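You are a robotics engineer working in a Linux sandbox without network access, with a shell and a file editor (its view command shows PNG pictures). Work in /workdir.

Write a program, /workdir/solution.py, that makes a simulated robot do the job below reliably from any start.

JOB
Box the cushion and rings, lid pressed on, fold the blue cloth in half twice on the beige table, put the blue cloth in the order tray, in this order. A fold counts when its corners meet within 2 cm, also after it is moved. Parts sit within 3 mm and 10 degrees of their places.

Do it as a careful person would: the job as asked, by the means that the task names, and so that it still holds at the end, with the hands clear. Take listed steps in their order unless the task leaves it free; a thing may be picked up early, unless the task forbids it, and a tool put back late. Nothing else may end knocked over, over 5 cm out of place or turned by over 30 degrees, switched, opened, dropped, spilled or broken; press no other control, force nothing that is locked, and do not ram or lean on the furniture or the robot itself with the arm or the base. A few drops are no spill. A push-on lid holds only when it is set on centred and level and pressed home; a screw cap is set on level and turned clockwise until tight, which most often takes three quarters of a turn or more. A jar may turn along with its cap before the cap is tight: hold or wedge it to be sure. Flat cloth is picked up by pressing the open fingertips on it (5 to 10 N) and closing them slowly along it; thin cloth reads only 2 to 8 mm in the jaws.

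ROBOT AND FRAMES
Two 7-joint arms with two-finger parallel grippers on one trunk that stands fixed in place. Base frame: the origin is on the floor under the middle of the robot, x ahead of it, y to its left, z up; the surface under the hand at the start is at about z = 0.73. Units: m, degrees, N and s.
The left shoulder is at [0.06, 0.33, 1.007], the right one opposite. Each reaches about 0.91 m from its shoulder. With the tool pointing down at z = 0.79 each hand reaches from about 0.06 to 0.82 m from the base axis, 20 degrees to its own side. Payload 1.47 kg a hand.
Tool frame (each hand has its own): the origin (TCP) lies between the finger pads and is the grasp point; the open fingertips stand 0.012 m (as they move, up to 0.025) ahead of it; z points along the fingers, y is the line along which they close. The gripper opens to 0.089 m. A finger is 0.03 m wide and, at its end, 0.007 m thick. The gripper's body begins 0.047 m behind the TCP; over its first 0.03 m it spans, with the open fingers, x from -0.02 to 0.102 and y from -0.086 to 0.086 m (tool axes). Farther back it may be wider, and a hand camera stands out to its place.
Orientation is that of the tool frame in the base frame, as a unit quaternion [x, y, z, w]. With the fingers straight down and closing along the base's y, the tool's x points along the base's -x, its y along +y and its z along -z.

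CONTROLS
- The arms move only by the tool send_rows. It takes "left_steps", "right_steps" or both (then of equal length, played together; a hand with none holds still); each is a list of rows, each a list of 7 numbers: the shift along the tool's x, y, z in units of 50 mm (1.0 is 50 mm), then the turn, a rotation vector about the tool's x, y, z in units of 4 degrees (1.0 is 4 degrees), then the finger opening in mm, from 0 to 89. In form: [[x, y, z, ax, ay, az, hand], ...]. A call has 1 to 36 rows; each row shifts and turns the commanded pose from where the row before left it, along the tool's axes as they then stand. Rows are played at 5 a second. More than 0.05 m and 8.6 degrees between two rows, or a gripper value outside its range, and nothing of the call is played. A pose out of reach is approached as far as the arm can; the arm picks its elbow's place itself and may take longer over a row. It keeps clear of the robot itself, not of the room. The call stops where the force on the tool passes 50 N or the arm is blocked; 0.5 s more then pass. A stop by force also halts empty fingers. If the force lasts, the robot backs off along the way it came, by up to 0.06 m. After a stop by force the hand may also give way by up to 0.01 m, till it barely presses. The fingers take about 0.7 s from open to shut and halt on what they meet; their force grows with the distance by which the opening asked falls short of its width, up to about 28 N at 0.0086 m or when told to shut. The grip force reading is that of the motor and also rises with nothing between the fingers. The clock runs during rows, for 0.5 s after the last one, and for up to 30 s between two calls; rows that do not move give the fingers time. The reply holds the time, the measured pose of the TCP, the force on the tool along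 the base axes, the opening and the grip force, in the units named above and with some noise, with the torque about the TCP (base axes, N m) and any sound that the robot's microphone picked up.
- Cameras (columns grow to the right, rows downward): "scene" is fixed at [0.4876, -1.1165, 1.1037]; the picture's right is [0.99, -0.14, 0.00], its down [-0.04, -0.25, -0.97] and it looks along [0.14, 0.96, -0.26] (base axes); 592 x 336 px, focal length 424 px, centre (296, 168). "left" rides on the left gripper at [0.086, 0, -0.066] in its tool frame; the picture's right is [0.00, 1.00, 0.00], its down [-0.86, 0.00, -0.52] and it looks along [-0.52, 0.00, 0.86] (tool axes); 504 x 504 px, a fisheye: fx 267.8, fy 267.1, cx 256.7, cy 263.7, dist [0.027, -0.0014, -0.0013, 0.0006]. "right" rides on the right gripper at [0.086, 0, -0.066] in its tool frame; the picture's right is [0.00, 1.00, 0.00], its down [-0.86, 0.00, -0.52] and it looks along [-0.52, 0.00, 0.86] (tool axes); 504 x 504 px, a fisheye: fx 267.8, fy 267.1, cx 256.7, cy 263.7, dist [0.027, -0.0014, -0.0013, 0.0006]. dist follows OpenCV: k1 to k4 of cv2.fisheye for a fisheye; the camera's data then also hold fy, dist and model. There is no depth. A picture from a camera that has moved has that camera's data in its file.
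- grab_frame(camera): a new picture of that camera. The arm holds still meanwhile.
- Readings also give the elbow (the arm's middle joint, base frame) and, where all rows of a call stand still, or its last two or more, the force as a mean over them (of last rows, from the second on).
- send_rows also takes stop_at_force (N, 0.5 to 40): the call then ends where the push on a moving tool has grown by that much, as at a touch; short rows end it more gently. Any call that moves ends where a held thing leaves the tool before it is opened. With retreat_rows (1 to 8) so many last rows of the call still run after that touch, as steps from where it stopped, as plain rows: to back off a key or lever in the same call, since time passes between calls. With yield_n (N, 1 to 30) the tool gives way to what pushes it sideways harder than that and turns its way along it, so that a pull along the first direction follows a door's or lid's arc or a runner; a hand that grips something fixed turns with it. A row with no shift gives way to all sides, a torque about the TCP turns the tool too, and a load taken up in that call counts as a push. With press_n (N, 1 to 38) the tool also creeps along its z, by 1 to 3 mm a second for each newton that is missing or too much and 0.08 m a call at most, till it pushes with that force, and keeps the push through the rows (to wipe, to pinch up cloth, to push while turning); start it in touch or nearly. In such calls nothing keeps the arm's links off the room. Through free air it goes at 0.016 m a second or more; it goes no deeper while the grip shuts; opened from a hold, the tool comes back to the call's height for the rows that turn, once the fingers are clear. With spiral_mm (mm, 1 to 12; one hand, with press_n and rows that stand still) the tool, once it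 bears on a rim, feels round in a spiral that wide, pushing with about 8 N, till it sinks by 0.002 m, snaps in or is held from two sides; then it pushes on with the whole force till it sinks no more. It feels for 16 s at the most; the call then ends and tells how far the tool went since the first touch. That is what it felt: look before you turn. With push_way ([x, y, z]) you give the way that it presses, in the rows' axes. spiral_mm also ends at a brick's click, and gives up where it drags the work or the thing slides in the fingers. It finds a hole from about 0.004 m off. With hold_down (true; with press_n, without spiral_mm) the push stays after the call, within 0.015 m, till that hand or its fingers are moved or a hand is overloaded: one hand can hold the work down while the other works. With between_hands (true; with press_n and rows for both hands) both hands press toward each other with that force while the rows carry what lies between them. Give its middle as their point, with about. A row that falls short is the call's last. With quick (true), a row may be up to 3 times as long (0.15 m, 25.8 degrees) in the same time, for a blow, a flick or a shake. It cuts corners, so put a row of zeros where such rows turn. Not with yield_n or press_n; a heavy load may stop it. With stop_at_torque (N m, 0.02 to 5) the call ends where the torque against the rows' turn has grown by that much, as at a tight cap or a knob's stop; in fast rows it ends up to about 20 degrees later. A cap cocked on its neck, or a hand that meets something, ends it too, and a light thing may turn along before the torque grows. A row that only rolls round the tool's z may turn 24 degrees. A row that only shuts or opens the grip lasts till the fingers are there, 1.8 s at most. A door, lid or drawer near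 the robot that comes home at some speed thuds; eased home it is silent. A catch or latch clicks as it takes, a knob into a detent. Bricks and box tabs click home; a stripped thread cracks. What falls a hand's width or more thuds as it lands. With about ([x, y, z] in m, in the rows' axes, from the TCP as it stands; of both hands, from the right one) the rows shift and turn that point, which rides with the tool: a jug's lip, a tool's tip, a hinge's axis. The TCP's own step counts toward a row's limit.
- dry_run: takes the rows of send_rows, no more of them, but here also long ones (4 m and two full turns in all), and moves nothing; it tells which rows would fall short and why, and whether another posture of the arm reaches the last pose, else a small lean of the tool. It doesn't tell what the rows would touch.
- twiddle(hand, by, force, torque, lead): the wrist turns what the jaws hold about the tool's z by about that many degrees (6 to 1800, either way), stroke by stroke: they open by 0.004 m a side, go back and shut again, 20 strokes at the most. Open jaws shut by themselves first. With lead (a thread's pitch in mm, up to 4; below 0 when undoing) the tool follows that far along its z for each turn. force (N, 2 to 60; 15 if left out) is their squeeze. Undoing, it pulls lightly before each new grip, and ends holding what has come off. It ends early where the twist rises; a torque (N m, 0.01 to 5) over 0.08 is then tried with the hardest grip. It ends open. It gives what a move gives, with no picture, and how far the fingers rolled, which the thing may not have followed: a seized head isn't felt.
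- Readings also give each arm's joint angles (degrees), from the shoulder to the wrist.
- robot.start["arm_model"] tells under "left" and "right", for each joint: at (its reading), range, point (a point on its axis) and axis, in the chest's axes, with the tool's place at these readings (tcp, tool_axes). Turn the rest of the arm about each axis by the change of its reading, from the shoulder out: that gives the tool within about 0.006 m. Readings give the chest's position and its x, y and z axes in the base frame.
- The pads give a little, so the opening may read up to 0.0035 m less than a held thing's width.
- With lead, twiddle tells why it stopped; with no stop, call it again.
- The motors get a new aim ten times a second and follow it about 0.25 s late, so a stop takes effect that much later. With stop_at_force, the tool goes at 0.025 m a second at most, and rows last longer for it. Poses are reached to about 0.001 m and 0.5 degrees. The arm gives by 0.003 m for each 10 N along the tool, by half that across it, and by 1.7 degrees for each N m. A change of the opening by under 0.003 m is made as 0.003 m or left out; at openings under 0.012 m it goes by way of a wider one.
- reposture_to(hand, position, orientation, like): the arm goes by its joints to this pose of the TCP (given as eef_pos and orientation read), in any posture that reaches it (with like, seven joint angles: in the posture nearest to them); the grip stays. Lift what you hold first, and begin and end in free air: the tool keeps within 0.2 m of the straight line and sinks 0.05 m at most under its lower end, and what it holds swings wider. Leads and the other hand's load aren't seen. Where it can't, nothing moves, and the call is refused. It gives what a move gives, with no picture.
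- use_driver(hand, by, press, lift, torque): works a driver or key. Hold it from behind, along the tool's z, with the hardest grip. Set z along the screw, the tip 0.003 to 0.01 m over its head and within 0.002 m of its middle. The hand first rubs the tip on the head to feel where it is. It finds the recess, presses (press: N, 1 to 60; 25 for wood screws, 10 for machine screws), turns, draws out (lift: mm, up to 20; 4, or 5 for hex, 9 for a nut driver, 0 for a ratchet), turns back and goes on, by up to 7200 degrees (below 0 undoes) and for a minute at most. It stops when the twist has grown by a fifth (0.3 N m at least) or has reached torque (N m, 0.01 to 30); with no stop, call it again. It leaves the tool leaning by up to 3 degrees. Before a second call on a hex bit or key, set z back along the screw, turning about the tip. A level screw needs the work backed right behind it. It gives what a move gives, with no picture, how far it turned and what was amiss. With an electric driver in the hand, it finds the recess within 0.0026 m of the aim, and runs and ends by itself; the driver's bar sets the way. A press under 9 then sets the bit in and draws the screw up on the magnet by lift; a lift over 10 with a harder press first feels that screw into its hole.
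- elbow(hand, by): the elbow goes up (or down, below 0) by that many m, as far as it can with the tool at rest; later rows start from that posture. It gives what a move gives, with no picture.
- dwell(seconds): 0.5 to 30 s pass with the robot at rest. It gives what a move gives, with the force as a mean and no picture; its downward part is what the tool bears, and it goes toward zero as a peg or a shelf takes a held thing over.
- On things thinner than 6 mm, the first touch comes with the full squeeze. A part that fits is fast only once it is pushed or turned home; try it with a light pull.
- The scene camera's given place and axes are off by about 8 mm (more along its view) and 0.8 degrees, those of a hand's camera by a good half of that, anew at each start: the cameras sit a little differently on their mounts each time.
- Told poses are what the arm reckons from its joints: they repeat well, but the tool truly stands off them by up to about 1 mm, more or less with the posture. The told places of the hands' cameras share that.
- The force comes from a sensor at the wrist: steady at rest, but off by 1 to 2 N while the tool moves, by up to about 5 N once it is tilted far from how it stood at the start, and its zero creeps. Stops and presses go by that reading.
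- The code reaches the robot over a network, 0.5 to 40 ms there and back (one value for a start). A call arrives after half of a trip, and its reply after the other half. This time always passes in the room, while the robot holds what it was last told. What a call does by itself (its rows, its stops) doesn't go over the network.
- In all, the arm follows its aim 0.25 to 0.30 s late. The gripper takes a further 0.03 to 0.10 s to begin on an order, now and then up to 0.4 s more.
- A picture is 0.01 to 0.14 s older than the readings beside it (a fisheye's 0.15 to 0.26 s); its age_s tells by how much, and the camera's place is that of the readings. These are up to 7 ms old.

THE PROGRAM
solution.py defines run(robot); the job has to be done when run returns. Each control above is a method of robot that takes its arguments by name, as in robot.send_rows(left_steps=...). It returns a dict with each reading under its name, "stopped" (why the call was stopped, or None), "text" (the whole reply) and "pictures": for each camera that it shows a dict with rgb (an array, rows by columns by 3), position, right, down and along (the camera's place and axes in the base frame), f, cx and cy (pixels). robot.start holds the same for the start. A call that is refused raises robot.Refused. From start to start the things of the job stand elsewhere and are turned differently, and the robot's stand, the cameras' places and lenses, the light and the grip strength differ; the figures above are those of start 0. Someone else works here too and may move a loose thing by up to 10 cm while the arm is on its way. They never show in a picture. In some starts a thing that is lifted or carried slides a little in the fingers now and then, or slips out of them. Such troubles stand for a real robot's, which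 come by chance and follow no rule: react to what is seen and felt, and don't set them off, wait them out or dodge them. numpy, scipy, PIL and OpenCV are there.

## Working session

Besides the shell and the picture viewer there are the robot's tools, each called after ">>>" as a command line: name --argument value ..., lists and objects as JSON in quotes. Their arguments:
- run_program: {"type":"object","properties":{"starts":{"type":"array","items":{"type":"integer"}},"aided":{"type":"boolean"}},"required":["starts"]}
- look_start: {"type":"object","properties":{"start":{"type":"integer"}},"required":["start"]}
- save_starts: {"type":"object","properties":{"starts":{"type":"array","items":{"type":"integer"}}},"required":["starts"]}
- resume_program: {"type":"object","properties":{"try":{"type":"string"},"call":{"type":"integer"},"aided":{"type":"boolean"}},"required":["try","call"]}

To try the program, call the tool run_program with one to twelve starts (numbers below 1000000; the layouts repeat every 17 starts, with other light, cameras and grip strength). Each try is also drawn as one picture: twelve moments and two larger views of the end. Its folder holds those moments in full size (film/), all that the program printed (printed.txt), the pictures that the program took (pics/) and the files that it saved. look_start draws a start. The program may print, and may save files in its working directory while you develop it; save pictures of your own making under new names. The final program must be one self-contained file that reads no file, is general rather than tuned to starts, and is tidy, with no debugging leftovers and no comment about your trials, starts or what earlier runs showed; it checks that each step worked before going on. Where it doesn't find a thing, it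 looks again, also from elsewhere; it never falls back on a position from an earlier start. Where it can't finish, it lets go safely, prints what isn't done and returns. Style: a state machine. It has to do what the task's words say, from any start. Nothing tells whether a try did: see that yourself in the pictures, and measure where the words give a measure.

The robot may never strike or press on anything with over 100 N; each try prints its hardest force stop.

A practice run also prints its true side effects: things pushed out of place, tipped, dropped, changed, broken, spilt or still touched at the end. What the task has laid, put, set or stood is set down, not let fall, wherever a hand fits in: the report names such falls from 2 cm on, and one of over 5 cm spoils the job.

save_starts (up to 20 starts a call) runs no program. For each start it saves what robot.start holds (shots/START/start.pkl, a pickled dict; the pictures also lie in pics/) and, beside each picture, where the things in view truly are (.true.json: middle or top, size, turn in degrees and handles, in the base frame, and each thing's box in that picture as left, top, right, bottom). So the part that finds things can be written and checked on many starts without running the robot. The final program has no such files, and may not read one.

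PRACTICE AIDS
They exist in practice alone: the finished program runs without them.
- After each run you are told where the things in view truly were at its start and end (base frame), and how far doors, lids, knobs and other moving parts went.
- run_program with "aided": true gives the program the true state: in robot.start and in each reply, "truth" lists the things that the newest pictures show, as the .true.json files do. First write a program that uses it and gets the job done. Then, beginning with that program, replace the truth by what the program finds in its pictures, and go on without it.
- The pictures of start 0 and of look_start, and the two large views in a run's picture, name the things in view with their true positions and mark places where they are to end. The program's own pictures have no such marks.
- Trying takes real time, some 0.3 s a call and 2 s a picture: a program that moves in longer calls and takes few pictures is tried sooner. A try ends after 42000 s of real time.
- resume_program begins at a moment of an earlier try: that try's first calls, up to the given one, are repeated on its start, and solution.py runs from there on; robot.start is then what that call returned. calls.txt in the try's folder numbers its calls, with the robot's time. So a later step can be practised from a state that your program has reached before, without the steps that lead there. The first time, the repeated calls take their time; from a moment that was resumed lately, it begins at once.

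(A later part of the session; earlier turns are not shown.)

```bash
cd /workdir && cat dev/folding.py
```

```text
# --------------------------------------------------------------------------
# Spreading, folding and delivering the cloth
# --------------------------------------------------------------------------

def leaning(hand, tips, yaw, way, most, farthest):
    """The pose with the shut fingertips at a point, leaning one way only as far as the reach needs."""
    for degrees in range(0, most + 1, 2):
        pose = tilted(tips, yaw, way, degrees)
        if in_reach(hand, pose, farthest):
            return pose
    return None


def slanted(pose, way, degrees):
    """A pose turned about its shut fingertips, so that the fingers slant more towards a heading."""
    turned = Pose(pose.p, pose.yaw, pose.lean + np.radians(degrees) * np.cross(-UP, at(direction(way), 0)))
    return turned.shifted(tip_reach(0) * (pose.R - turned.R)[:, 2])


def tilted(tips, yaw, way, degrees):
    """The pose with the shut fingertips at a point and the fingers slanting towards a heading."""
    return slanted(Pose(tips + tip_reach(0) * UP, yaw), way, degrees)


def reaching(hand, tips, yaw):
    outward = heading(np.asarray(tips)[:2] - SHOULDER[hand])
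    pose = leaning(hand, tips, yaw, outward, 70, 0.615)
    if pose is None:
        raise Trouble(f"the {hand} hand cannot reach its place")
    return pose


def pinching(hand, tips, yaw):
    """Like reaching, but with both fingertips at one height wherever that can be done."""
    outward = heading(np.asarray(tips)[:2] - SHOULDER[hand])
    return leaning(hand, tips, yaw, nearest_angle(yaw, outward, 180), 20, 0.63) or reaching(hand, tips, yaw)


def spaced(poses):
    """The hands' poses, with the left hand leaning outward where the wrists would be too near each other."""
    if len(poses) == 1:
        return poses
    across = (poses["right"].p - poses["left"].p)[:2]
    return {**poses, "left": slanted(poses["left"], heading(across),
                                     np.interp(np.linalg.norm(across), [0.11, 0.17], [16, 0]))}


def cant(opening, thickness):
    """The slant at which one fingertip stands on cloth of this thickness and the other on the table."""
    return np.degrees(np.arcsin(thickness / (max(opening, 13) / 1000 + 0.007)))


def curve(*points):
    """A dozen points along the Bezier curve with these four control points."""
    u = np.linspace(0, 1, 13)[1:, None]
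    return np.hstack([(1 - u) ** 3, 3 * u * (1 - u) ** 2, 3 * u ** 2 * (1 - u), u ** 3]) @ np.array(points)


class Grip:
    """A place where a hand pinches up a pleat, and the heading of that pleat into the cloth."""

    def __init__(self, xy, inward):
        self.xy, self.inward = np.asarray(xy, float), float(inward)

    @classmethod
    def near(cls, point, inward, inset):
        return cls(point + inset * inward, heading(inward))


class Folding:
    """Both hands' work on the cloth."""

    CLEAR_Z = TABLE_Z + 0.11
    ASIDE = Pose((0.42, 0.37, 1.03), 180)
    SIDE = {"left": 1, "right": -1}
    LAYER = 0.0027
    PRESSED_LAYER = 0.0013
    FLAP = 0.03
    INSET = 0.028
    BITE = 0.044

    def __init__(self, cell):
        self.cell, self.rig = cell, cell.rig
        self.held = {}
        self.opening = 40
        self.lane = None
        self.outline = None
        self.avoid = None
        self.openings = 0
        self.folds = 0
        self.open_way = None
        self.calibrated = self.smoothed = self.pleats_far = False

    # ---- looking ----

    def tips(self, hand):
        pose = self.rig.pose(hand)
        return pose.p + tip_reach(0) * pose.R[:, 2]

    def go(self, paths, **options):
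        for hand in paths:
            self.rig.lift_elbow(hand)
        if not self.rig.follow(paths, **options):
            raise Trouble(self.rig.reading["stopped"] or "a hand cannot reach its place")

    def withdraw(self, goals, **options):
        """Takes empty hands up and over to these poses."""
        for hand in goals:
            self.cell.rise(hand)
        for _ in range(2):
            for hand in goals:
                self.rig.lift_elbow(hand)
            arrived = self.rig.follow({hand: [goal] for hand, goal in goals.items()}, **options)
            for hand in goals:
                if self.rig.pose(hand).p[2] > 0.95:
                    self.rig.unwind(hand)
            if arrived:
                return
        raise Trouble("a hand cannot reach its place")

    def find_tray(self):
        """Finds the tray with the left hand's camera; gives the view that shows it."""
        places = [self.cell.tray.middle] if self.cell.tray else []
        for x, y in places + [(0.45, 0.36), (0.53, 0.40), (0.38, 0.28), (0.55, 0.22)]:
            self.withdraw({"left": reaching("left", (x - 0.02, y - 0.02, 1.01), 180), "right": Cell.PARK["right"]},
                          jaw=60, rest=2)
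            view = self.cell.look("left")
            tray = spot_tray(view, Grid(view.p, 0.36, 0.0015))
            if tray:
                self.cell.tray = tray
                return view
        raise Trouble("the tray was not found")

    def observe(self):
        """The cloth's outline, from over the lane, or from over the tray if it lies there."""
        over = self.lane + (0.16, 0)
        for shift in ((0, 0), (0.12, 0), (0, -0.18), (-0.05, 0.1)):
            goals = {"right": reaching("right", at(over + (-0.02, -0.08) + shift, 1.0), 180)}
            self.withdraw(goals if self.held else {**goals, "left": self.ASIDE}, rest=2)
            outline = Outline(self.cell.look(), over)
            if not self.held and (not outline.found or self.cell.tray.distance(outline.centre) < 0):
                outline = Outline(self.find_tray(), self.cell.tray.middle)
            if outline.found:
                return outline
        raise Trouble("the cloth was not found")

    def sight(self, corners, z):
        """Takes each hand's camera over a corner, given as a guess and its outward heading, and finds it."""
        poses = {hand: reaching(hand, at(xy - 0.055 * direction(outward), TABLE_Z + 0.07),
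                                nearest_angle(outward + 180, mid_yaw(hand, xy)))
                 for hand, (xy, outward) in corners.items()}
        self.withdraw(poses, jaw=20, rest=2)
        views = {hand: self.cell.look(hand) for hand in corners}
        found = {hand: close_corner(views[hand], *corners[hand], z) for hand in corners}
        if any(xy is None for xy in found.values()):
            raise Trouble("a corner of the cloth does not show clearly")
        return found

    def calibrate(self, corner, outward):
        """Finds the left camera's mounting error by looking at a flat corner from all round."""
        views, sightings, z = [], [], TABLE_Z + 0.003
        for yaw, height in ((90, 0.07), (150, 0.13), (210, 0.07), (270, 0.07), (270, 0.13)):
            self.go({"left": [reaching("left", at(corner + 0.05 * direction(yaw), TABLE_Z + height), yaw)]}, jaw=20, rest=2)
            view = self.cell.look("left")
            found = close_corner(view, corner, outward, z)
            if found is not None:
                views.append(view)
                sightings.append(found)
        if len(views) < 4:
            raise Trouble("the left camera could not be calibrated")
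        self.cell.mounts["left"], self.calibrated = mount_from_point(views, sightings, z), True

    # ---- handling ----

    def wrist_yaw(self, hand, grip, turn):
        """Of the two yaws that fit a grip, the one that leaves the wrist more room for a turn."""
        middle = mid_yaw(hand, grip.xy)
        yaws = [nearest_angle(grip.inward + side, middle) for side in (0, 180)]
        return min(yaws, key=lambda yaw: max(abs(yaw - middle), abs(yaw + turn - middle)))

    def stroke(self, jaws, ways, force, thickness=0.0):
        """Takes the jaws through these openings with the fingertips pressed down.

        Where a hand has a way, one finger goes that way and the other stays, on cloth of this thickness.
        """
        rows = {}
        for hand, way in ways.items():
            start, first, poses = self.rig.pose(hand), self.rig.jaw[hand], []
            for jaw in jaws:
                pose = start.shifted((tip_reach(first / 1000) - tip_reach(jaw / 1000)) * start.R[:, 2])
                if way is not None:
                    pose = slanted(pose, way, cant(jaw, thickness) - cant(first, thickness))
                    pose = pose.shifted(abs(jaw - first) / 2000 * at(direction(way), 0))
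                poses.append(pose)
            rows[hand] = [[*row[:6], jaw] for row, jaw in zip(self.rig.rows(hand, poses), jaws)]
        self.rig.send(rows, press_n=force)

    def touch(self, poses, force):
        """Lowers the fingertips to these poses, or till they touch, and presses."""
        for hand, pose in poses.items():
            sink = tip_reach(0) - tip_reach(self.rig.jaw[hand] / 1000)
            self.rig.move(hand, pose.shifted(-sink * UP), step=0.012, stop_at_force=0.6 * force)
        self.rig.press(poses, force, 3)

    def pinch(self, places, yaws, opening, force=10, sweep=None, thickness=0.0):
        """Presses the open fingertips evenly down and draws them together, or sweeps one towards the other."""
        rig, self.opening = self.rig, opening
        above = spaced({hand: reaching(hand, at(xy, self.CLEAR_Z), yaws[hand]) for hand, xy in places.items()})
        down = spaced({hand: slanted(pinching(hand, at(xy, TABLE_Z + 0.001), yaws[hand]), sweep or 0,
                                     cant(opening, thickness)) for hand, xy in places.items()})
        self.go({hand: [above[hand], down[hand].shifted(0.03 * UP)] for hand in places}, jaw=opening)
        self.touch(down, force)
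        if sweep is None:
            rig.press(places, force, 4, yield_n=1)
        self.stroke([*np.linspace(opening, 13, round((opening - 13) / 4) + 1)[1:], 0, 0],
                    dict.fromkeys(places, sweep), force, thickness)
        self.held.update(dict.fromkeys(places, 0.0))
        self.go({hand: [rig.pose(hand).shifted(0.015 * UP)] for hand in places}, step=0.008, rest=1)
        self.check_holds()

    def take_edge(self, points, way, layers, flap=FLAP):
        """Pins the cloth a flap's width inside these points of an edge, and pushes the flap up against the pin."""
        opening, yaws = flap + 0.01, self.square_yaws(dict.fromkeys(points, way))
        self.pinch({hand: xy + (flap - opening / 2) * direction(way) for hand, xy in points.items()},
                   yaws, 1000 * opening, 12, way, layers * self.PRESSED_LAYER)
        return yaws

    def take_pleats(self, grips, turns):
        yaws = {hand: self.wrist_yaw(hand, grip, turns[hand]) for hand, grip in grips.items()}
        self.pinch({hand: grip.xy for hand, grip in grips.items()}, yaws, 40)
        self.held.update({hand: yaws[hand] - grip.inward for hand, grip in grips.items()})

    def check_holds(self):
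        if not all(self.rig.width(hand) > 0.0015 for hand in self.held):
            raise Trouble("the cloth is not between the fingers")

    def let_go(self, hands):
        """Lowers the pleats to the table and strokes them open."""
        rig = self.rig
        for hand in hands:
            rig.move(hand, rig.pose(hand).shifted((TABLE_Z - 0.004 - self.tips(hand)[2]) * UP),
                     step=0.005, stop_at_force=2.5)
            rig.move(hand, rig.pose(hand).shifted(0.002 * UP))
        rig.set_jaws(hands, 13)
        self.stroke(np.linspace(13, min(self.opening + 12, 70), 8)[1:], dict.fromkeys(hands), 5)
        for hand in hands:
            del self.held[hand]
        self.lift_off(hands)

    def yaws_for(self, inwards):
        """The yaws at which the held pleats point these ways, as far as the wrists turn."""
        yaws = {}
        for hand, inward in inwards.items():
            now, middle = self.rig.pose(hand).yaw, mid_yaw(hand, self.lane + (0.2, 0))
            yaws[hand] = np.clip(nearest_angle(inward + self.held[hand], now), middle - 150, middle + 150)
        return yaws

    def stance(self, middle, z, span, across, yaws):
        """Both hands' poses at the ends of a level line, or the one hand's at its middle."""
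        return {hand: reaching(hand, at(middle + self.SIDE[hand] * span / 2 * direction(across), z), yaw)
                for hand, yaw in yaws.items()}

    def play(self, stances, **options):
        self.go({hand: [spaced(stance)[hand] for stance in stances] for hand in stances[0]}, **options)

    def hang(self, middle, length, yaws):
        """Lifts the cloth clear of the table and takes it to a place; gives the hands' span."""
        tips = [self.tips(hand)[:2] for hand in sorted(yaws)]
        start, line = np.mean(tips, axis=0), tips[0] - tips[-1]
        span, across = np.linalg.norm(line), nearest_angle(heading(line), 90)
        now = {hand: self.rig.pose(hand).yaw for hand in yaws}
        self.play([self.stance(start + share * (middle - start),
                               TABLE_Z + np.interp(share, [0, 0.5], [0.4 * length, length + 0.045]),
                               span, across + share * (90 - across),
                               {hand: now[hand] + share * (yaws[hand] - now[hand]) for hand in yaws})
                   for share in np.linspace(0, 1, 7)], step=0.035, rest=3)
        self.check_holds()
        return span

    def stretch(self, middle, span, yaws):
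        """Draws the hands apart till the cloth between them is taut; gives their span."""
        z = self.tips("left")[2]

        def tension():
            return (self.rig.force("right") - self.rig.force("left"))[1] / 2

        for _ in range(12):
            before, span = tension(), span + 0.01
            self.play([self.stance(middle, z, span, 90, yaws)], rest=3)
            self.check_holds()
            if tension() > before + 0.4:
                break
        return span - 0.005

    def lay(self, end, way, length, inwards):
        """Hangs the cloth up over the lane and trails it down, the hands moving one way to an end."""
        yaws, ahead, run = self.yaws_for(inwards), direction(way), length + 0.09
        self.smoothed = False
        over = np.maximum(end - run * ahead, (self.lane[0] + 0.1, -1))
        span = self.hang(over, length, yaws)
        if len(yaws) == 2:
            span = self.stretch(over, span, yaws)
        track = ((run, length + 0.045), (run, length + 0.015), (run - 0.07, length - 0.025), (0.025, 0.018), (0, 0.014))
        self.play([self.stance(end - to_go * ahead, TABLE_Z + height, span, 90, yaws) for to_go, height in track],
                  step=0.028)
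        self.check_holds()

    def faces_out(self, grips):
        """Whether the cloth, held by these corners, has to be trailed away from the robot."""
        left = grips["left"].xy if "left" in grips else self.tips("left")[:2]
        return bool(direction(grips["right"].inward - 90) @ (left - grips["right"].xy) > 0)

    def spread(self, grips):
        """Hangs the cloth by two neighbouring corners and trails it out flat."""
< truncated lines 317-353 >
... and quad.measures(0.305, 0.305, 0.04, 0.06):
            return "turn over" if self.smoothed or self.pleats_far else "smooth"
        return "turn out" if self.outline.cover > 0.62 and self.outline.hems() else "draw out"

    def draw_out(self):
        """Hangs the cloth by a corner and trails it out along its diagonal."""
        outline, tips = self.outline, self.outline.rim[::3]
        if self.avoid is None:
            order = np.argsort(np.linalg.norm(tips - SHOULDER["left"], axis=1))
        else:
            order = np.argsort(-np.linalg.norm(tips - self.avoid, axis=1))
        grips = (Grip.near(tip, outline.inward(tip), 0.027) for tip in tips[order])
        grip = next((grip for grip in grips if abs(self.cell.tray.distance(grip.xy)) > 0.035), None)
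        if grip is None:
            raise Trouble("the tray's rim is in the fingers' way")
        self.avoid, self.openings = None, 0
        self.withdraw({"right": Cell.PARK["right"]})
        self.take_pleats({"left": grip}, {"left": nearest_angle(-40, grip.inward) - grip.inward})
        self.lay(self.lane + (0.01, 0.13), 140, 0.385, {"left": -40})
        return "open"

    def open_out(self):
        """With one corner in the left hand, takes a neighbouring corner, or brings one to light."""
        if not self.held:
            return "size up"
        outline, held = self.observe(), self.tips("left")[:2]
        self.check_holds()
        neighbours = [corner for corner in outline.corners
                      if corner.clean and 0.245 < np.linalg.norm(corner.p - held) < 0.31
                      and max(leg.way @ unit(held - corner.p) for leg in corner.legs) > 0.95]
        if neighbours:
            corner = max(neighbours, key=lambda corner: min(leg.length for leg in corner.legs))
            self.spread({"right": Grip.near(corner.p, corner.inward, 0.028)})
            return "size up"
        self.openings += 1
        if self.openings > 2:
            self.avoid = held
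            self.let_go(["left"])
            return "size up"
        tail = outline.farthest(held)
        ring = outline.rim[np.abs(np.linalg.norm(outline.rim - tail, axis=1) - 0.095) < 0.002]
        point = ring[np.argmax(np.linalg.norm(ring - held, axis=1))]
        grip = Grip.near(point, outline.inward(point, 0.03), 0.02)
        turn = nearest_angle(90 - heading(held - grip.xy), 0)
        self.take_pleats({"right": grip}, {"right": turn})
        self.lay(self.lane + (0.02, -0.03), 180, 0.24, {"left": -75, "right": grip.inward + turn})
        self.let_go(["right"])
        return "open"

    def free_right_hand(self):
        """After a miss of the right hand alone, the left one keeps its corner."""
        if self.rig.width("left") > 0.0015 and self.tips("left")[2] < TABLE_Z + 0.03 and self.openings <= 3:
            self.openings += 0.5
            if "right" in self.held:
                self.let_go(["right"])
        else:
            self.free_hands()

    def turn_out(self):
        """Spreads the cloth anew by the two corners of a side that lies straight."""
        def awkward(grips):
            """Grows with the hands' lean, with a cloth laid away from the robot, and with crossed arms."""
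            leans = [np.linalg.norm(pinching(hand, at(grip.xy, TABLE_Z), grip.inward).lean) for hand, grip in grips.items()]
            return sum(leans) + 0.15 * self.faces_out(grips) + 5 * max(0, grips["right"].xy[1] - grips["left"].xy[1])

        choices = [{hand: Grip.near(corner.p, corner.inward, 0.028) for hand, corner in zip(hands, hem)}
                   for hem in self.outline.hems() for hands in (("right", "left"), ("left", "right"))]
        self.spread(min(choices, key=awkward))
        return "size up"

    def square_yaws(self, ways):
        """Yaws at which the jaws close along these headings, with the cameras clear of each other."""
        return {hand: nearest_angle(way + 90, 180 + 45 * self.SIDE[hand] if len(ways) == 2
                                    else self.rig.pose(hand).yaw, 180) for hand, way in ways.items()}

    def lift_off(self, hands):
        """Raises the fingers from the cloth, moving the jaws to shed a hem that clings to a tip."""
        rig = self.rig
        self.go({hand: [rig.pose(hand).shifted(0.025 * UP)] for hand in hands}, step=0.013)
        rig.send({hand: [[0, 0, 0, 0, 0, 0, jaw] for jaw in (max(13, abs(rig.jaw[hand] - 40)),) * 3] for hand in hands})
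        self.go({hand: [rig.pose(hand).shifted(0.025 * UP)] for hand in hands})

    def iron(self, ends, ways, length=0.076, slant=5):
        """Pins the cloth with one finger while the other skims its top layer out to an edge."""
        rig, yaws = self.rig, self.square_yaws(ways)
        down = spaced({hand: tilted(at(end - (length + 0.002) * direction(ways[hand]), TABLE_Z + 0.001),
                                    yaws[hand], ways[hand], slant) for hand, end in ends.items()})
        self.go({hand: [rig.pose(hand).at_height(pose.p[2] + 0.05), pose.shifted(0.05 * UP)]
                 for hand, pose in down.items()}, jaw=13, step=0.03)
        self.touch(down, 4)
        self.stroke(np.linspace(13, 13 + 1000 * length, 11)[1:], ways, 4)
        self.lift_off(ends)

    def pat(self, places):
        """Presses the shut fingertips down at these places, to flatten a crease."""
        down = spaced({hand: reaching(hand, at(xy, TABLE_Z), self.rig.pose(hand).yaw) for hand, xy in places.items()})
        self.go({hand: [pose.shifted(0.04 * UP)] for hand, pose in down.items()}, jaw=0)
        self.touch(down, 12)
        self.lift_off(places)

    def slide(self, start, yaw, turn, goal):
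        """Presses the left hand's open fingers on the cloth, and so turns and slides it on the table."""
        def pose(xy, share):
            return pinching("left", at(xy, TABLE_Z + 0.001), yaw + share * turn)

        self.withdraw({"left": reaching("left", at(start, self.CLEAR_Z), yaw), "right": Cell.PARK["right"]}, jaw=89)
        self.go({"left": [pose(start, 0).shifted(0.02 * UP)]})
        self.touch({"left": pose(start, 0)}, 8)
        pressed = self.rig.pose("left").p[2] - pose(start, 0).p[2]
        path = [pose((goal[0], start[1]), 0.7), pose(goal, 1)]
        self.go({"left": [step.shifted(pressed * UP) for step in path]}, step=0.01, turn=4, rest=1, press_n=8)
        self.lift_off(["left"])

    def drop(self):
        """Opens the jaws and rises, for pleats that are held just over the table."""
        rig, hands = self.rig, list(self.held)
        rig.set_jaws(hands, 13)
        rig.set_jaws(hands, 36, 3)
        self.held.clear()
        self.go({hand: [rig.pose(hand).shifted(0.045 * UP)] for hand in hands}, step=0.02)

    def left_behind(self, hand, point, way):
        """Whether a layer still lies at the point from which this hand has lifted an edge."""
        along = np.outer(np.linspace(-0.015, 0.04, 9), direction(self.rig.pose(hand).yaw))
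        points, view = np.insert(point + 0.012 * direction(way) + along, 2, TABLE_Z + 0.004, axis=1), self.cell.look(hand)
        return view.sample(cloth_pixels(view), view.project(points[None])).mean() > 0.5

    def fold(self, starts, ends, layers, allowance):
        """Takes an edge beside these corners, carries it over on to the opposite corners and strokes it flat.

        It is laid an allowance off them, for the way that the layers shift in the later steps.
        """
        way, z = heading(sum(ends[hand] - starts[hand] for hand in starts)), TABLE_Z + layers * self.LAYER
        ahead, inward = direction(way), {hand: direction(way + 90 * self.SIDE[hand]) for hand in starts}
        inset = {hand: (0.02 if (hand, layers) == ("left", 2) else self.INSET) * inward[hand] for hand in starts}
        edge = {hand: xy + inset[hand] for hand, xy in starts.items()}
        yaws = self.take_edge(edge, way, layers)
        taken = {hand: self.tips(hand)[:2] for hand in starts}

        def stance(hand, share, height):
            goal = ends[hand] + allowance + inset[hand] - self.FLAP * ahead
            tips = at(taken[hand] + share * (goal - taken[hand]), TABLE_Z + height)
            return slanted(reaching(hand, tips, yaws[hand]), way + 180, share * 12)

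        def carry(*track):
            self.play([{hand: stance(hand, *point) for hand in starts} for point in track], step=0.018, rest=2)
            self.check_holds()

        def lay_down(edge, way):
            self.drop()
            for aside in (0.034, 0.0)[layers - 1:]:
                self.iron({hand: xy + aside * inward[hand] for hand, xy in edge.items()}, dict.fromkeys(edge, way))

        if layers == 2 and self.rig.width("right") < 0.0035:
            lay_down(edge, way + 180)
            raise Trouble("the lower layer is not between the fingers")
        carry((0.12, 0.05), (0.3, 0.09))
        if layers == 2 and self.left_behind("right", edge["right"], way):
            carry((0.1, 0.04), (0, 0.018))
            lay_down(edge, way + 180)
            raise Trouble("the lower layer stayed behind")
        carry((0.5, 0.112), (0.72, 0.093))
        if layers == 1:
            for hand in starts:
                seen = close_corner(self.cell.look(hand), ends[hand], way - 45 * self.SIDE[hand], z)
                ends[hand] = ends[hand] if seen is None else seen
        carry((0.9, 0.052), (1, 0.028), (1, z - TABLE_Z + 0.012))
        lay_down({hand: xy + allowance + inset[hand] for hand, xy in ends.items()}, way)
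        self.pat({hand: xy + 0.018 * inward[hand] - 0.02 * ahead for hand, xy in ends.items()})

    def smooth(self):
        """Strokes all four corners out."""
        quad, self.smoothed = Quad(self.outline), True
        for pair in ({"left": quad.corner(2), "right": quad.corner(1)}, {"left": quad.corner(3), "right": quad.corner(0)}):
            self.withdraw({hand: reaching(hand, at(xy - 0.04 * direction(outward), self.CLEAR_Z), 180 + 45 * self.SIDE[hand])
                           for hand, (xy, outward) in pair.items()}, jaw=13)
            self.iron({hand: xy for hand, (xy, _) in pair.items()}, {hand: outward for hand, (_, outward) in pair.items()}, slant=3)
        return "size up"

    def turn_over(self):
        """Turns the cloth over by its far edge, so that what is tucked under comes to lie on top."""
        quad = Quad(self.outline)
        way = heading(quad.middles[3] - quad.middles[1])
        self.take_edge({hand: quad.corners[k] + self.INSET * direction(way + 90 * self.SIDE[hand])
                        for hand, k in (("left", 2), ("right", 1))}, way, 1)
        self.lay(self.lane + (0.045, 0), 180, 0.265, {"left": 270, "right": 90})
        self.pleats_far = False
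        ends = {hand: self.tips(hand)[:2] + (-0.036, 0.015 * self.SIDE[hand]) for hand in self.held}
        self.drop()
        self.iron(ends, dict.fromkeys(ends, 180))
        return "size up"

    def first_fold(self):
        """Folds the far half of the cloth on to the near half."""
        quad, z = Quad(self.outline), TABLE_Z + 0.003
        if not self.calibrated:
            self.calibrate(*quad.corner(2))
        starts = self.sight({"left": quad.corner(2), "right": quad.corner(1)}, z)
        self.fold(starts, {"left": quad.corners[3], "right": quad.corners[0]}, 1, (0, 0.003))
        self.folds = 1
        return "size up"

    def turn_strip(self):
        """Turns the strip to point away from the robot, with its open side to the right."""
        quad = Quad(self.outline)
        along = heading(quad.middles[2] - quad.middles[0])
        goal = self.lane + (0.16, np.clip(-self.lane[1], -0.05, 0.05))
        self.slide(quad.corners.mean(0), along + 90, 180 - along, goal)
        return "size up"

    def second_fold(self):
        """Folds the far half of the strip on to the near half."""
        quad, z = Quad(self.outline), TABLE_Z + 0.006
        end, start = (self.sight({"right": quad.corner(k)}, z)["right"] for k in (0, 1))
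        self.withdraw({hand: reaching(hand, at(quad.middles[1] + (0, 0.1 * side), self.CLEAR_Z), 180 + 90 * side)
                       for hand, side in self.SIDE.items()})
        self.fold({"left": quad.corners[2], "right": start}, {"left": quad.corners[3], "right": end}, 2, (0, 0.006))
        self.folds, self.open_way = 2, 225
        return "size up"

    def face_tray(self, place):
        """Slides the folded cloth to a place with its open corner towards the tray; gives where that corner is."""
        quad = Quad(self.outline)
        outward = nearest_angle(quad.corner(np.argmax(quad.corners @ direction(self.open_way)))[1], self.open_way)
        self.slide(quad.corners.mean(0), 90 + max(outward - 90, 45), 90 - outward, place)
        self.open_way = 90
        return self.sight({"left": (place + (0, 0.11), 90)}, TABLE_Z + 0.008)["left"]

    def deliver(self):
        """Takes all four layers beside the open corner, so that they cannot shift there, and trails them into the tray."""
        self.find_tray()
        tray = self.cell.tray
        turn = min(nearest_angle(tray.yaw - 45, 28, 90), mid_yaw("left", tray.middle) + 165 - 315)
        goal = tray.middle + (0.079 - self.BITE - 0.008) * direction(45 + turn) + (0.079 - self.INSET) * direction(135 + turn)
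        corner = self.face_tray(np.array([min(goal[0] + 0.3 * np.tan(np.radians(turn / 2)), 0.6),
                                          tray.corners[:, 1].min() - 0.165]))
        edge = corner + self.INSET * direction(315)
        self.take_edge({"left": edge}, 225, 4, self.BITE)
        start = self.tips("left")[:2]
        self.go({"left": [reaching("left", at(start + 0.01 * direction(225), TABLE_Z + 0.05), 315)]}, step=0.012, rest=2)
        if self.left_behind("left", edge, 225):
            self.go({"left": [reaching("left", at(start, TABLE_Z + 0.018), 315)]}, step=0.012)
            self.drop()
            self.iron({"left": edge}, {"left": 45})
            raise Trouble("the lowest layer stayed behind")
        track = curve(start, start + (0, 0.1), goal - 0.1 * direction(90 + turn), goal)
        self.go({"left": [reaching("left", at(xy, TABLE_Z + np.interp(share, [0, 0.3, 0.7, 0.9, 1], [0.05, 0.075, 0.075, 0.045, 0.018])),
                                   315 + turn * min(1, share / 0.7))
                          for xy, share in zip(track, np.linspace(0, 1, 13)[1:])]}, step=0.018, rest=1)
        self.check_holds()
        self.drop()
        edge = goal + (self.BITE + 0.008) * direction(45 + turn)
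        self.iron({"left": edge}, {"left": 45 + turn})
        self.pat({"left": edge - 0.02 * direction(45 + turn) + 0.01 * direction(135 + turn)})
        return "inspect"

    def inspect(self):
        self.outline = Outline(self.find_tray(), self.cell.tray.middle)
        if not self.outline.found or self.cell.tray.distance(self.outline.rim).max() > -0.002 \
                or not Quad(self.outline).measures(0.153, 0.153, 0.025, 0.02):
            raise Trouble("the cloth does not lie folded in the tray")
        return "done"
```

```bash
cd /workdir && sed -n 315,356p dev/folding.py; cat dev/job.py; ls runs | tail -14
```

```text
    def spread(self, grips):
        """Hangs the cloth by two neighbouring corners and trails it out flat."""
        outward = self.faces_out(grips)
        inwards = {"left": -135, "right": 135} if outward else {"left": -45, "right": 45}
        self.take_pleats(grips, {hand: nearest_angle(inwards[hand] - grip.inward, 0) for hand, grip in grips.items()})
        self.lay(self.lane + (0.31 if outward else 0.02, 0), 0 if outward else 180, 0.275, inwards)
        self.let_go(["left", "right"])
        self.pleats_far = outward

    def free_hands(self):
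        """Lays down whatever the hands still hold."""
        if self.held:
            self.let_go(list(self.held))

    # ---- states ----

    def find_lane(self):
        """Finds the near end of the free lane between the tray and the board."""
        cell = self.cell
        self.find_tray()
        left, right = cell.tray.corners[:, 1].min(), cell.board.corners[:, 1].max()
        self.lane = np.array([max(cell.table.corner[0] + 0.08, 0.33), min((left + right) / 2, left - 0.18)])
        return "size up"

    def size_up(self):
        """Checks what the last step made of the cloth, and chooses the next."""
        self.outline = self.observe()
        quad = Quad(self.outline)
        if self.folds == 2 and quad.measures(0.157, 0.157, 0.02):
            return "deliver"
        if self.folds == 1 and quad.measures(0.31, 0.155, 0.025):
            return "second fold"
        if self.folds == 1 and quad.measures(0.155, 0.31, 0.025):
            return "turn strip"
        if self.folds:
            self.folds, self.avoid = 0, quad.corners[3]
        if quad.measures(0.309, 0.309, 0.013, 0.012) and not self.pleats_far:
            return "first fold"
        if self.outline.cover > 0.85 and quad.measures(0.305, 0.305, 0.04, 0.06):
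            return "turn over" if self.smoothed or self.pleats_far else "smooth"
        return "turn out" if self.outline.cover > 0.62 and self.outline.hems() else "draw out"



# --------------------------------------------------------------------------
# The state machine
# --------------------------------------------------------------------------

class State:
    """A step, how often it may be begun, and what frees the hands and follows when it fails."""

    def __init__(self, step, tries, recover, after_trouble=None):
        self.step, self.tries, self.recover, self.after_trouble = step, tries, recover, after_trouble


class Job:
    def __init__(self, robot):
        self.robot, self.cell = robot, Cell(robot)
        self.boxing, self.folding = boxing, folding = Boxing(self.cell), Folding(self.cell)
        self.states = {
            "survey": State(boxing.survey, 3, boxing.free_hand),
            "set box": State(boxing.set_box, 8, boxing.free_hand),
            "calibrate": State(boxing.calibrate, 4, boxing.free_hand),
            "cushion": State(boxing.put_cushion, 8, boxing.free_hand),
            "ring": State(boxing.put_ring, 18, boxing.free_hand),
            "lid": State(boxing.put_lid, 8, boxing.free_hand),
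            "press": State(boxing.press_lid, 6, boxing.free_hand),
            "lane": State(folding.find_lane, 3, folding.free_hands),
            "size up": State(folding.size_up, 50, folding.free_hands),
            "draw out": State(folding.draw_out, 12, folding.free_hands, "size up"),
            "open": State(folding.open_out, 48, folding.free_right_hand),
            "turn out": State(folding.turn_out, 14, folding.free_hands, "size up"),
            "smooth": State(folding.smooth, 14, folding.free_hands, "size up"),
            "turn over": State(folding.turn_over, 8, folding.free_hands, "size up"),
            "first fold": State(folding.first_fold, 8, folding.free_hands, "size up"),
            "turn strip": State(folding.turn_strip, 8, folding.free_hands, "size up"),
            "second fold": State(folding.second_fold, 8, folding.free_hands, "size up"),
            "deliver": State(folding.deliver, 8, folding.free_hands, "size up"),
            "inspect": State(folding.inspect, 8, folding.free_hands, "size up"),
        }

    def attempt(self, step):
        """Runs a step; gives what it returns, or None if it failed."""
        try:
            return step()
        except (Trouble, self.robot.Refused) as trouble:
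            print(f"  trouble: {trouble}")
            return None

    def run(self, name="survey"):
        while name != "done" and self.states[name].tries:
            state = self.states[name]
            state.tries -= 1
            print(name)
            following = self.attempt(state.step)
            if following is None:
                self.attempt(state.recover)
            name = following or state.after_trouble or name
        self.attempt(self.folding.free_hands)
        self.attempt(lambda: self.folding.withdraw(Cell.PARK))
        print("done" if name == "done" else f"not done: the step '{name}' and all that follows it")


def run(robot):
    Job(robot).run()
095_start52
096_start52
097_start58
097_start59
097_start60
097_start61
097_start62
097_start63
097_start64
097_start65
097_start66
097_start67
097_start68
097_start69
```

```bash
cd /workdir && grep -h "stopped in row" runs/097*/log.txt | sed 's/^[^s]*stopped/stopped/' | cut -c1-200 | sort | uniq -c | sort -rn | head -20; cat dev/motion.py
```

```text
     29 stopped in row 2 (left hand): the held thing left the tool; the commanded pose is now the measured one
      2 stopped in row 3 (left hand): the held thing left the tool; the commanded pose is now the measured one
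      1 stopped in row 8 (right hand): the held thing left the tool; the commanded pose is now the measured one
      1 stopped in row 4 (right hand): the held thing left the tool; the commanded pose is now the measured one
      1 stopped in row 3 (right hand): the held thing left the tool; the commanded pose is now the measured one
      1 stopped in row 12 (right hand): the held thing left the tool; the commanded pose is now the measured one
      1 1034.2 send {'stopped in row 2 (left hand)': 'the held thing left the tool; the commanded pose is now the measured one'} stopped in row 2 (left hand): the held thing left the tool; the commanded pose 
      1 1003.5 send {'stopped in row 2 (left hand)': 'the held thing left the tool; the commanded pose is now the measured one'} stopped in row 2 (left hand): the held thing left the tool; the commanded pose 
      1 1000.1 send {'stopped in row 2 (left hand)': 'the held thing left the tool; the commanded pose is now the measured one'} stopped in row 2 (left hand): the held thing left the tool; the commanded pose 
      1  998.3 send {'stopped in row 3 (left hand)': 'the held thing left the tool; the commanded pose is now the measured one'} stopped in row 3 (left hand): the held thing left the tool; the commanded pose 
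      1  967.2 send {'stopped in row 2 (left hand)': 'the held thing left the tool; the commanded pose is now the measured one'} stopped in row 2 (left hand): the held thing left the tool; the commanded pose 
      1  965.7 send {'stopped in row 2 (left hand)': 'the held thing left the tool; the commanded pose is now the measured one'} stopped in row 2 (left hand): the held thing left the tool; the commanded pose 
      1  961.6 send {'stopped in row 2 (left hand)': 'the held thing left the tool; the commanded pose is now the measured one'} stopped in row 2 (left hand): the held thing left the tool; the commanded pose 
      1  936.4 send {'stopped in row 2 (left hand)': 'the held thing left the tool; the commanded pose is now the measured one'} stopped in row 2 (left hand): the held thing left the tool; the commanded pose 
      1  934.2 send {'stopped in row 2 (left hand)': 'the held thing left the tool; the commanded pose is now the measured one'} stopped in row 2 (left hand): the held thing left the tool; the commanded pose 
      1  899.8 send {'stopped in row 2 (left hand)': 'the held thing left the tool; the commanded pose is now the measured one'} stopped in row 2 (left hand): the held thing left the tool; the commanded pose 
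      1  893.5 send {'stopped in row 2 (left hand)': 'the held thing left the tool; the commanded pose is now the measured one'} stopped in row 2 (left hand): the held thing left the tool; the commanded pose 
      1  866.7 send {'stopped in row 2 (left hand)': 'the held thing left the tool; the commanded pose is now the measured one'} stopped in row 2 (left hand): the held thing left the tool; the commanded pose 
      1  860.0 send {'stopped in row 2 (left hand)': 'the held thing left the tool; the commanded pose is now the measured one'} stopped in row 2 (left hand): the held thing left the tool; the commanded pose 
      1  855.4 send {'stopped in row 2 (left hand)': 'the held thing left the tool; the commanded pose is now the measured one'} stopped in row 2 (left hand): the held thing left the tool; the commanded pose 
import cv2
import numpy as np
from scipy import ndimage
from scipy.optimize import least_squares
from scipy.spatial.transform import Rotation
from scipy.stats import theilslopes

# --------------------------------------------------------------------------
# Geometry
# --------------------------------------------------------------------------

UP = np.array([0.0, 0.0, 1.0])
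TABLE_Z = 0.73
SHOULDER_Z = 1.007
SHOULDER = {"left": np.array([0.06, 0.33]), "right": np.array([0.06, -0.33])}


def rotation(vector):
    return Rotation.from_rotvec(vector).as_matrix()


def rotvec(matrix):
    return Rotation.from_matrix(matrix).as_rotvec()


def turn_z(degrees):
    return rotation(np.radians(degrees) * UP)


def unit(vector):
    vector = np.asarray(vector, float)
    return vector / (np.linalg.norm(vector) + 1e-12)


def heading(vector):
    return float(np.degrees(np.arctan2(vector[1], vector[0])))


def direction(degrees):
    return np.array([np.cos(np.radians(degrees)), np.sin(np.radians(degrees))])


def nearest_angle(angle, to, period=360.0):
    return angle + period * np.round((to - angle) / period)


def at(xy, z):
    return np.array([xy[0], xy[1], z], float)


def tip_reach(opening):
    """How far the fingertips stand ahead of the TCP at this opening (m)."""
    return float(np.interp(opening, [0.0, 0.02, 0.04, 0.055, 0.07, 0.089],
                           [0.0250, 0.0250, 0.0238, 0.0217, 0.0184, 0.012]))


class Pose:
    """A tool pose: the TCP, the wrist's unwrapped yaw and a lean off the vertical.

    At yaw 180 the camera is on the side away from the robot and the wrist is
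    in the middle of its range. The lean is a rotation vector in the base frame.
    """

    FLIP = np.diag([-1.0, 1.0, -1.0])

    def __init__(self, p, yaw, lean=(0.0, 0.0, 0.0)):
        self.p = np.array(p, float)
        self.yaw = float(yaw)
        self.lean = np.array(lean, float)

    @property
    def R(self):
        return rotation(self.lean) @ turn_z(self.yaw) @ self.FLIP

    @classmethod
    def of(cls, p, R, yaw_near):
        axis = np.cross(-UP, R[:, 2])
        lean = unit(axis) * np.arctan2(np.linalg.norm(axis), -R[2, 2])
        level = rotation(-lean) @ R @ cls.FLIP
        return cls(p, nearest_angle(heading(level[:, 0]), yaw_near), lean)

    def shifted(self, by):
        return Pose(self.p + by, self.yaw, self.lean)

    def at_height(self, z):
        return Pose(at(self.p, z), self.yaw, self.lean)

    def toward(self, other, share):
        return Pose(self.p + share * (other.p - self.p),
                    self.yaw + share * (other.yaw - self.yaw),
                    self.lean + share * (other.lean - self.lean))


def mid_yaw(hand, xy):
    """The yaw at which this hand's wrist is in the middle of its range."""
    return 180.0 + heading(np.asarray(xy)[:2] - SHOULDER[hand])


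def in_reach(hand, pose, farthest=0.635):
    """Whether the wrist would be neither too near the shoulder nor too far from it."""
    along = pose.R[:, 2]
    wrist = pose.p - 0.247 * along - at(SHOULDER[hand], SHOULDER_Z)
    wrist -= 0.076 * unit(wrist - (wrist @ along) * along)
    return 0.108 < np.linalg.norm(wrist) < farthest


# --------------------------------------------------------------------------
# Motion
# --------------------------------------------------------------------------

class Trouble(Exception):
    """A step did not work; the state machine decides what comes next."""


class Rig:
    """The two arms, driven by poses in the base frame."""

    def __init__(self, robot):
        self.robot = robot
        self.reading = robot.start
        self.short = False
        self.sounds = ""
        self.jaw = {hand: 0.0 if self.squeeze(hand) > 3 else min(89.0, 1000 * self.width(hand)) for hand in SHOULDER}

    def pose(self, hand):
        p = self.reading[hand + "_eef_pos"]
        R = Rotation.from_quat(self.reading[hand + "_orientation"]).as_matrix()
        roll = self.reading[hand + "_joint angles"][6]
        return Pose.of(p, R, mid_yaw(hand, p) + (roll if hand == "left" else -roll))

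    def width(self, hand):
        return self.reading[hand + "_grip_width"]

    def squeeze(self, hand):
        return self.reading[hand + "_grasp_force"]

    def force(self, hand):
        return np.array(self.reading.get(hand + "_mean force", self.reading[hand + "_contact_force"]))

    @property
    def stopped(self):
        return bool(self.reading["stopped"])

    def send(self, rows, **options):
        steps = {hand + "_steps": [[float(v) for v in row] for row in rows[hand]] for hand in rows}
        self.reading = self.robot.send_rows(**steps, **options)
        self.short = any("out of reach" in key for key in self.reading)
        self.sounds += str(self.reading.get("heard", ""))
        for hand in rows:
            self.jaw[hand] = rows[hand][-1][6]
        return not (self.stopped or self.short)

    def sample(self, paths, step, turn):
        """Cuts the hands' paths into poses that lie a row apart."""
        now = {hand: self.pose(hand) for hand in paths}
        poses = {hand: [] for hand in paths}
        for goals in zip(*paths.values()):
            goals = dict(zip(paths, goals))
            count = 1
            for hand, goal in goals.items():
                angle = np.hypot(goal.yaw - now[hand].yaw,
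                                 np.degrees(np.linalg.norm(goal.lean - now[hand].lean)))
                count = max(count, np.linalg.norm(goal.p - now[hand].p) / step, angle / turn)
            count = int(np.ceil(count))
            for hand, goal in goals.items():
                poses[hand] += [now[hand].toward(goal, (i + 1) / count) for i in range(count)]
            now = goals
        return poses

    def rows(self, hand, poses, jaw=None):
        jaw = self.jaw[hand] if jaw is None else jaw
        rows, last = [], self.pose(hand)
        for pose in poses:
            R = last.R
            rows.append([*(R.T @ (pose.p - last.p) / 0.05),
                         *(np.degrees(rotvec(R.T @ pose.R)) / 4), jaw])
            last = pose
        return rows

    def follow(self, paths, jaw=None, step=0.045, turn=8.0, rest=0, **options):
        """Plays a list of poses for each hand; False if it was stopped or fell short."""
        poses = self.sample(paths, step, turn)
        for hand in poses:
            poses[hand] += poses[hand][-1:] * rest
        for first in range(0, len(next(iter(poses.values()))), 36):
            rows = {hand: self.rows(hand, poses[hand][first:first + 36], jaw) for hand in poses}
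            if not self.send(rows, **options):
                return False
        return True

    def move(self, hand, *poses, **options):
        return self.follow({hand: list(poses)}, **options)

    def unwind(self, hand):
        """Brings an arm whose elbow has swung aside back upright; the hand has to be high up."""
        joints, now = self.reading[hand + "_joint angles"], self.pose(hand)
        if abs(joints[2]) < 50:
            return
        aim = heading(now.p[:2] - SHOULDER[hand]) * (1 if hand == "right" else -1)
        roll = (now.yaw - mid_yaw(hand, now.p)) * (1 if hand == "left" else -1)
        try:
            self.reading = self.robot.reposture_to(
                hand=hand, position=now.p.tolist(), orientation=Rotation.from_matrix(now.R).as_quat().tolist(),
                like=[aim, 0.0, 0.0, joints[3], 0.0, joints[5], float(np.clip(roll, -170, 170))])
        except self.robot.Refused:
            pass

    def lift_elbow(self, hand):
        """Brings the elbow back over the line from shoulder to hand if it has swung aside."""
        elbow = np.array(self.reading[hand + "_elbow"])[:2] - SHOULDER[hand]
        if abs(elbow @ direction(heading(self.pose(hand).p[:2] - SHOULDER[hand]) + 90)) > 0.08:
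            self.reading = self.robot.elbow(hand=hand, by=0.3)

    def set_jaws(self, hands, opening, rows=1, **options):
        """Takes the jaws of these hands to an opening (mm) in so many rows."""
        return self.send({hand: [[0, 0, 0, 0, 0, 0, value] for value in
                                 np.linspace(self.jaw[hand], opening, rows + 1)[1:]]
                          for hand in hands}, **options)

    def press(self, hands, force, rows, **options):
        """Pushes along the tools with this force for so many rows."""
        return self.send({hand: [[0, 0, 0, 0, 0, 0, self.jaw[hand]]] * rows for hand in hands},
                         press_n=force, **options)

    def shut(self, hand, opening=0.0):
        """Shuts the jaws towards an opening (mm), again if they stall with a weak grip."""
        for _ in range(3):
            self.set_jaws([hand], opening)
            if self.squeeze(hand) > 14 or 1000 * self.width(hand) < opening + 1:
                return
            self.set_jaws([hand], min(89.0, 1000 * self.width(hand) + 4))

    def picture(self, camera):
        self.frame = self.robot.grab_frame(camera=camera)
        return self.frame["pictures"][camera]
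```

```bash
cd /workdir && grep -n "" runs/097_start58/log.txt | sed -n '1,400p' | cut -c1-230 | awk -F: '$1>0' | grep -v "^.*: *$" | tail -70; cat dev/full.py | head -120
```

```text
164: 740.0 begin
165: 745.3 observe top15 cover 0.55 true [304, 7, 295, 19] quad [158, 320, 155, 312] flaw 7
166:turn strip
167: 745.3 begin
168: 758.6 send {'stopped in row 2 (left hand)': 'the held thing left the tool; the commanded pose is now the measured one'} stopped in row 2 (left hand): the held thing left the tool; the commanded pose is now the measured one
169:  trouble: stopped in row 2 (left hand): the held thing left the tool; the commanded pose is now the measured one
170:size up
171: 758.6 begin
172: 763.3 observe top16 cover 0.55 true [304, 7, 293, 18] quad [310, 161, 317, 151] flaw 5
173:second fold
174: 763.3 begin
175: 770.2 sight right -10,1 -5,6
176: 778.7 sight right 0,-17 6,0
177: 793.4   second pinched  -4,-5,3 267,3,-6 264,-16,16 slid 7,6
178: 793.4 pinch l 2.4mm 28N r 4.4mm 4N
179: 805.9   second dropped  -4,-6,1 4,20,13 -15,6,18 slid 6,4
180: 819.9   second ironed   -5,-6,0 -8,17,15 -18,4,15 slid 6,3 XY 23 3D 28
181: 830.3   second ironed   -4,-9,2 -7,13,16 -19,-2,13 slid 5,7 XY 22 3D 26
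182:size up
183: 830.3 begin
184: 835.6 observe top17 cover 0.28 true [26, 10, 23, 19] quad [161, 161, 153, 160] flaw 6
185: 842.4 sight right -24,-8 -20,1 -5,-6 -17,-21
186:deliver
187: 842.4 begin
188: 866.7 send {'stopped in row 2 (left hand)': 'the held thing left the tool; the commanded pose is now the measured one'} stopped in row 2 (left hand): the held thing left the tool; the commanded pose is now the measured one
189:  trouble: stopped in row 2 (left hand): the held thing left the tool; the commanded pose is now the measured one
190:size up
191: 866.7 begin
192: 871.4 observe top18 cover 0.28 true [27, 10, 25, 21] quad [161, 153, 165, 159] flaw 5
193: 877.1 sight right
194:deliver
195: 877.1 begin
196: 899.8 send {'stopped in row 2 (left hand)': 'the held thing left the tool; the commanded pose is now the measured one'} stopped in row 2 (left hand): the held thing left the tool; the commanded pose is now the measured one
197:  trouble: stopped in row 2 (left hand): the held thing left the tool; the commanded pose is now the measured one
198:size up
199: 899.8 begin
200: 905.4 observe top19 cover 0.29 true [28, 10, 25, 22] quad [165, 160, 159, 155] flaw 6
201: 908.9 sight right
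202:deliver
203: 908.9 begin
204: 934.2 send {'stopped in row 2 (left hand)': 'the held thing left the tool; the commanded pose is now the measured one'} stopped in row 2 (left hand): the held thing left the tool; the commanded pose is now the measured one
205:  trouble: stopped in row 2 (left hand): the held thing left the tool; the commanded pose is now the measured one
206:size up
207: 934.2 begin
208: 939.0 observe top20 cover 0.28 true [29, 10, 25, 22] quad [162, 159, 152, 163] flaw 7
209: 944.8 sight right -24,12 -15,17 -6,-1 -27,-4
210:deliver
211: 944.8 begin
212: 965.7 send {'stopped in row 2 (left hand)': 'the held thing left the tool; the commanded pose is now the measured one'} stopped in row 2 (left hand): the held thing left the tool; the commanded pose is now the measured one
213:  trouble: stopped in row 2 (left hand): the held thing left the tool; the commanded pose is now the measured one
214:size up
215: 965.7 begin
216: 971.1 observe top21 cover 0.28 true [30, 9, 26, 22] quad [157, 149, 168, 161] flaw 5
217: 977.0 sight right
218:deliver
219: 977.0 begin
220:1000.1 send {'stopped in row 2 (left hand)': 'the held thing left the tool; the commanded pose is now the measured one'} stopped in row 2 (left hand): the held thing left the tool; the commanded pose is now the measured one
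221:  trouble: stopped in row 2 (left hand): the held thing left the tool; the commanded pose is now the measured one
222:size up
223:1000.1 begin
224:1005.6 observe top22 cover 0.28 true [29, 9, 26, 21] quad [165, 160, 158, 155] flaw 5
225:1009.2 sight right
226:deliver
227:1009.2 begin
228:1034.2 send {'stopped in row 2 (left hand)': 'the held thing left the tool; the commanded pose is now the measured one'} stopped in row 2 (left hand): the held thing left the tool; the commanded pose is now the measured one
229:  trouble: stopped in row 2 (left hand): the held thing left the tool; the commanded pose is now the measured one
230:size up
231:  trouble: time cap
232:not done: the step 'size up' and all that follows it
233:END 2766
def capped(job,minutes):
    def wrap(st):
        f=st.step
        def g():
            if time.time()-T0>60*minutes:
                for s in job.states.values(): s.tries=0
                raise Trouble('time cap')
            print(f"{job.cell.rig.reading['time']:6.1f} begin"); return f()
        st.step=g
    for st in job.states.values(): wrap(st)
def extras(job):
    F=job.folding; su=job.states['size up'].step; ins=job.states['inspect'].step
    def size_up():
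        n=su()
        if n=='first fold':
            LAST['state']='near'; Q=Quad(F.outline)
            try: F.sight({'right':Q.corner(0),'left':Q.corner(3)},TABLE_Z+0.003)
            except Trouble: pass
            LAST['state']=''
        if n=='deliver' and F.open_way==225:
            LAST['state']='square'
            try: F.sight({'right':Quad(F.outline).corner(0)},TABLE_Z+0.008)
            except Trouble: pass
            LAST['state']=''
        return n
    def inspect():
        try: return ins()
        finally:
            if F.outline.found:
                Q=Quad(F.outline); way=118; LAST['state']='tray'
                try: F.sight({'left':Q.corner(np.argmax(Q.corners@direction(way)))},TABLE_Z+0.012)
                except Trouble: pass
                LAST['state']=''
    job.states['size up'].step=size_up; job.states['inspect'].step=inspect
def run(robot):
    sys.stdout=open('log.txt','w',1)
    job=Job(robot); extras(job); capped(job,45)
    try: job.run()
    finally: finish()
```

```bash
cd /workdir && ls runs/097_start58 | head -50; grep -n "758\.\|757\.\|756\.\|755\." runs/097_start58/calls.txt | cut -c1-260 | head; cat sum.py
```

```text
calls.txt
close.pkl
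film
film.png
log.txt
pics
printed.txt
rec.pkl
solution.py
spy.pkl
spya.pkl
top01.png
top02.png
top03.png
top04.png
top05.png
top06.png
top07.png
top08.png
top09.png
top10.png
top11.png
top12.png
top13.png
top14.png
top15.png
top16.png
top17.png
top18.png
top19.png
top20.png
top21.png
top22.png
438:438 757.7 s send_rows
439:439 758.6 s send_rows
import sys,glob,re
for d in sorted(glob.glob(f'runs/{sys.argv[1]}*'),key=lambda d:int(d.split('start')[1])):
    try: L=open(d+'/log.txt').read()
    except: continue
    A,_,B=L.partition('\nlane\n'); out=[]
    tr=[x[:38] for x in re.findall(r'trouble: (.*)',A)]
    for l in B.split('\n'):
        l=re.sub(r'^ *[\d.]+ +','',l)
        if l in('draw out','open','turn out','smooth','turn over','first fold','turn strip','second fold','deliver'): out.append({'draw out':'D','open':'o','turn out':'U','smooth':'s','turn over':'T','first fold':'\n   F1','second fold':'\n   F2','turn strip':'R','deliver':'\n   DL'}[l])
        elif l.startswith('observe'): m=re.search(r'cover (\S+)',l); q=re.search(r'flaw (\d+)',l); out.append((m.group(1)[1:] if m and m.group(1)[0]=='0' else m.group(1) if m else 'none')+(f'/{q.group(1)}' if q else ''))
        elif 'trouble' in l: out.append('!'+l.split('trouble: ')[1][:34]+'!')
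        elif 'ironed' in l:
            x=re.sub(r' slid \S+( -?\d+,-?\d+)?','',l.split('ironed')[1].strip())
            if out[-1].startswith('['): out.pop()
            out.append('['+x+']')
        elif 'final' in l: out.append('{'+l.split('final')[1].strip()+'}')
        elif l.startswith('pinch') and ('F2' in out[-1] or 'DL' in out[-1]): out.append('w'+l.split()[-2][:-2])
        elif l.startswith(('done','not done')): out.append(l[:30])
    s=' '.join(out); n=int(sys.argv[2]) if len(sys.argv)>2 else 420
    print(d.split('start')[1],*tr[:4],s[:n].replace('\n  ','|'), '...' if len(s)>n else '')
```

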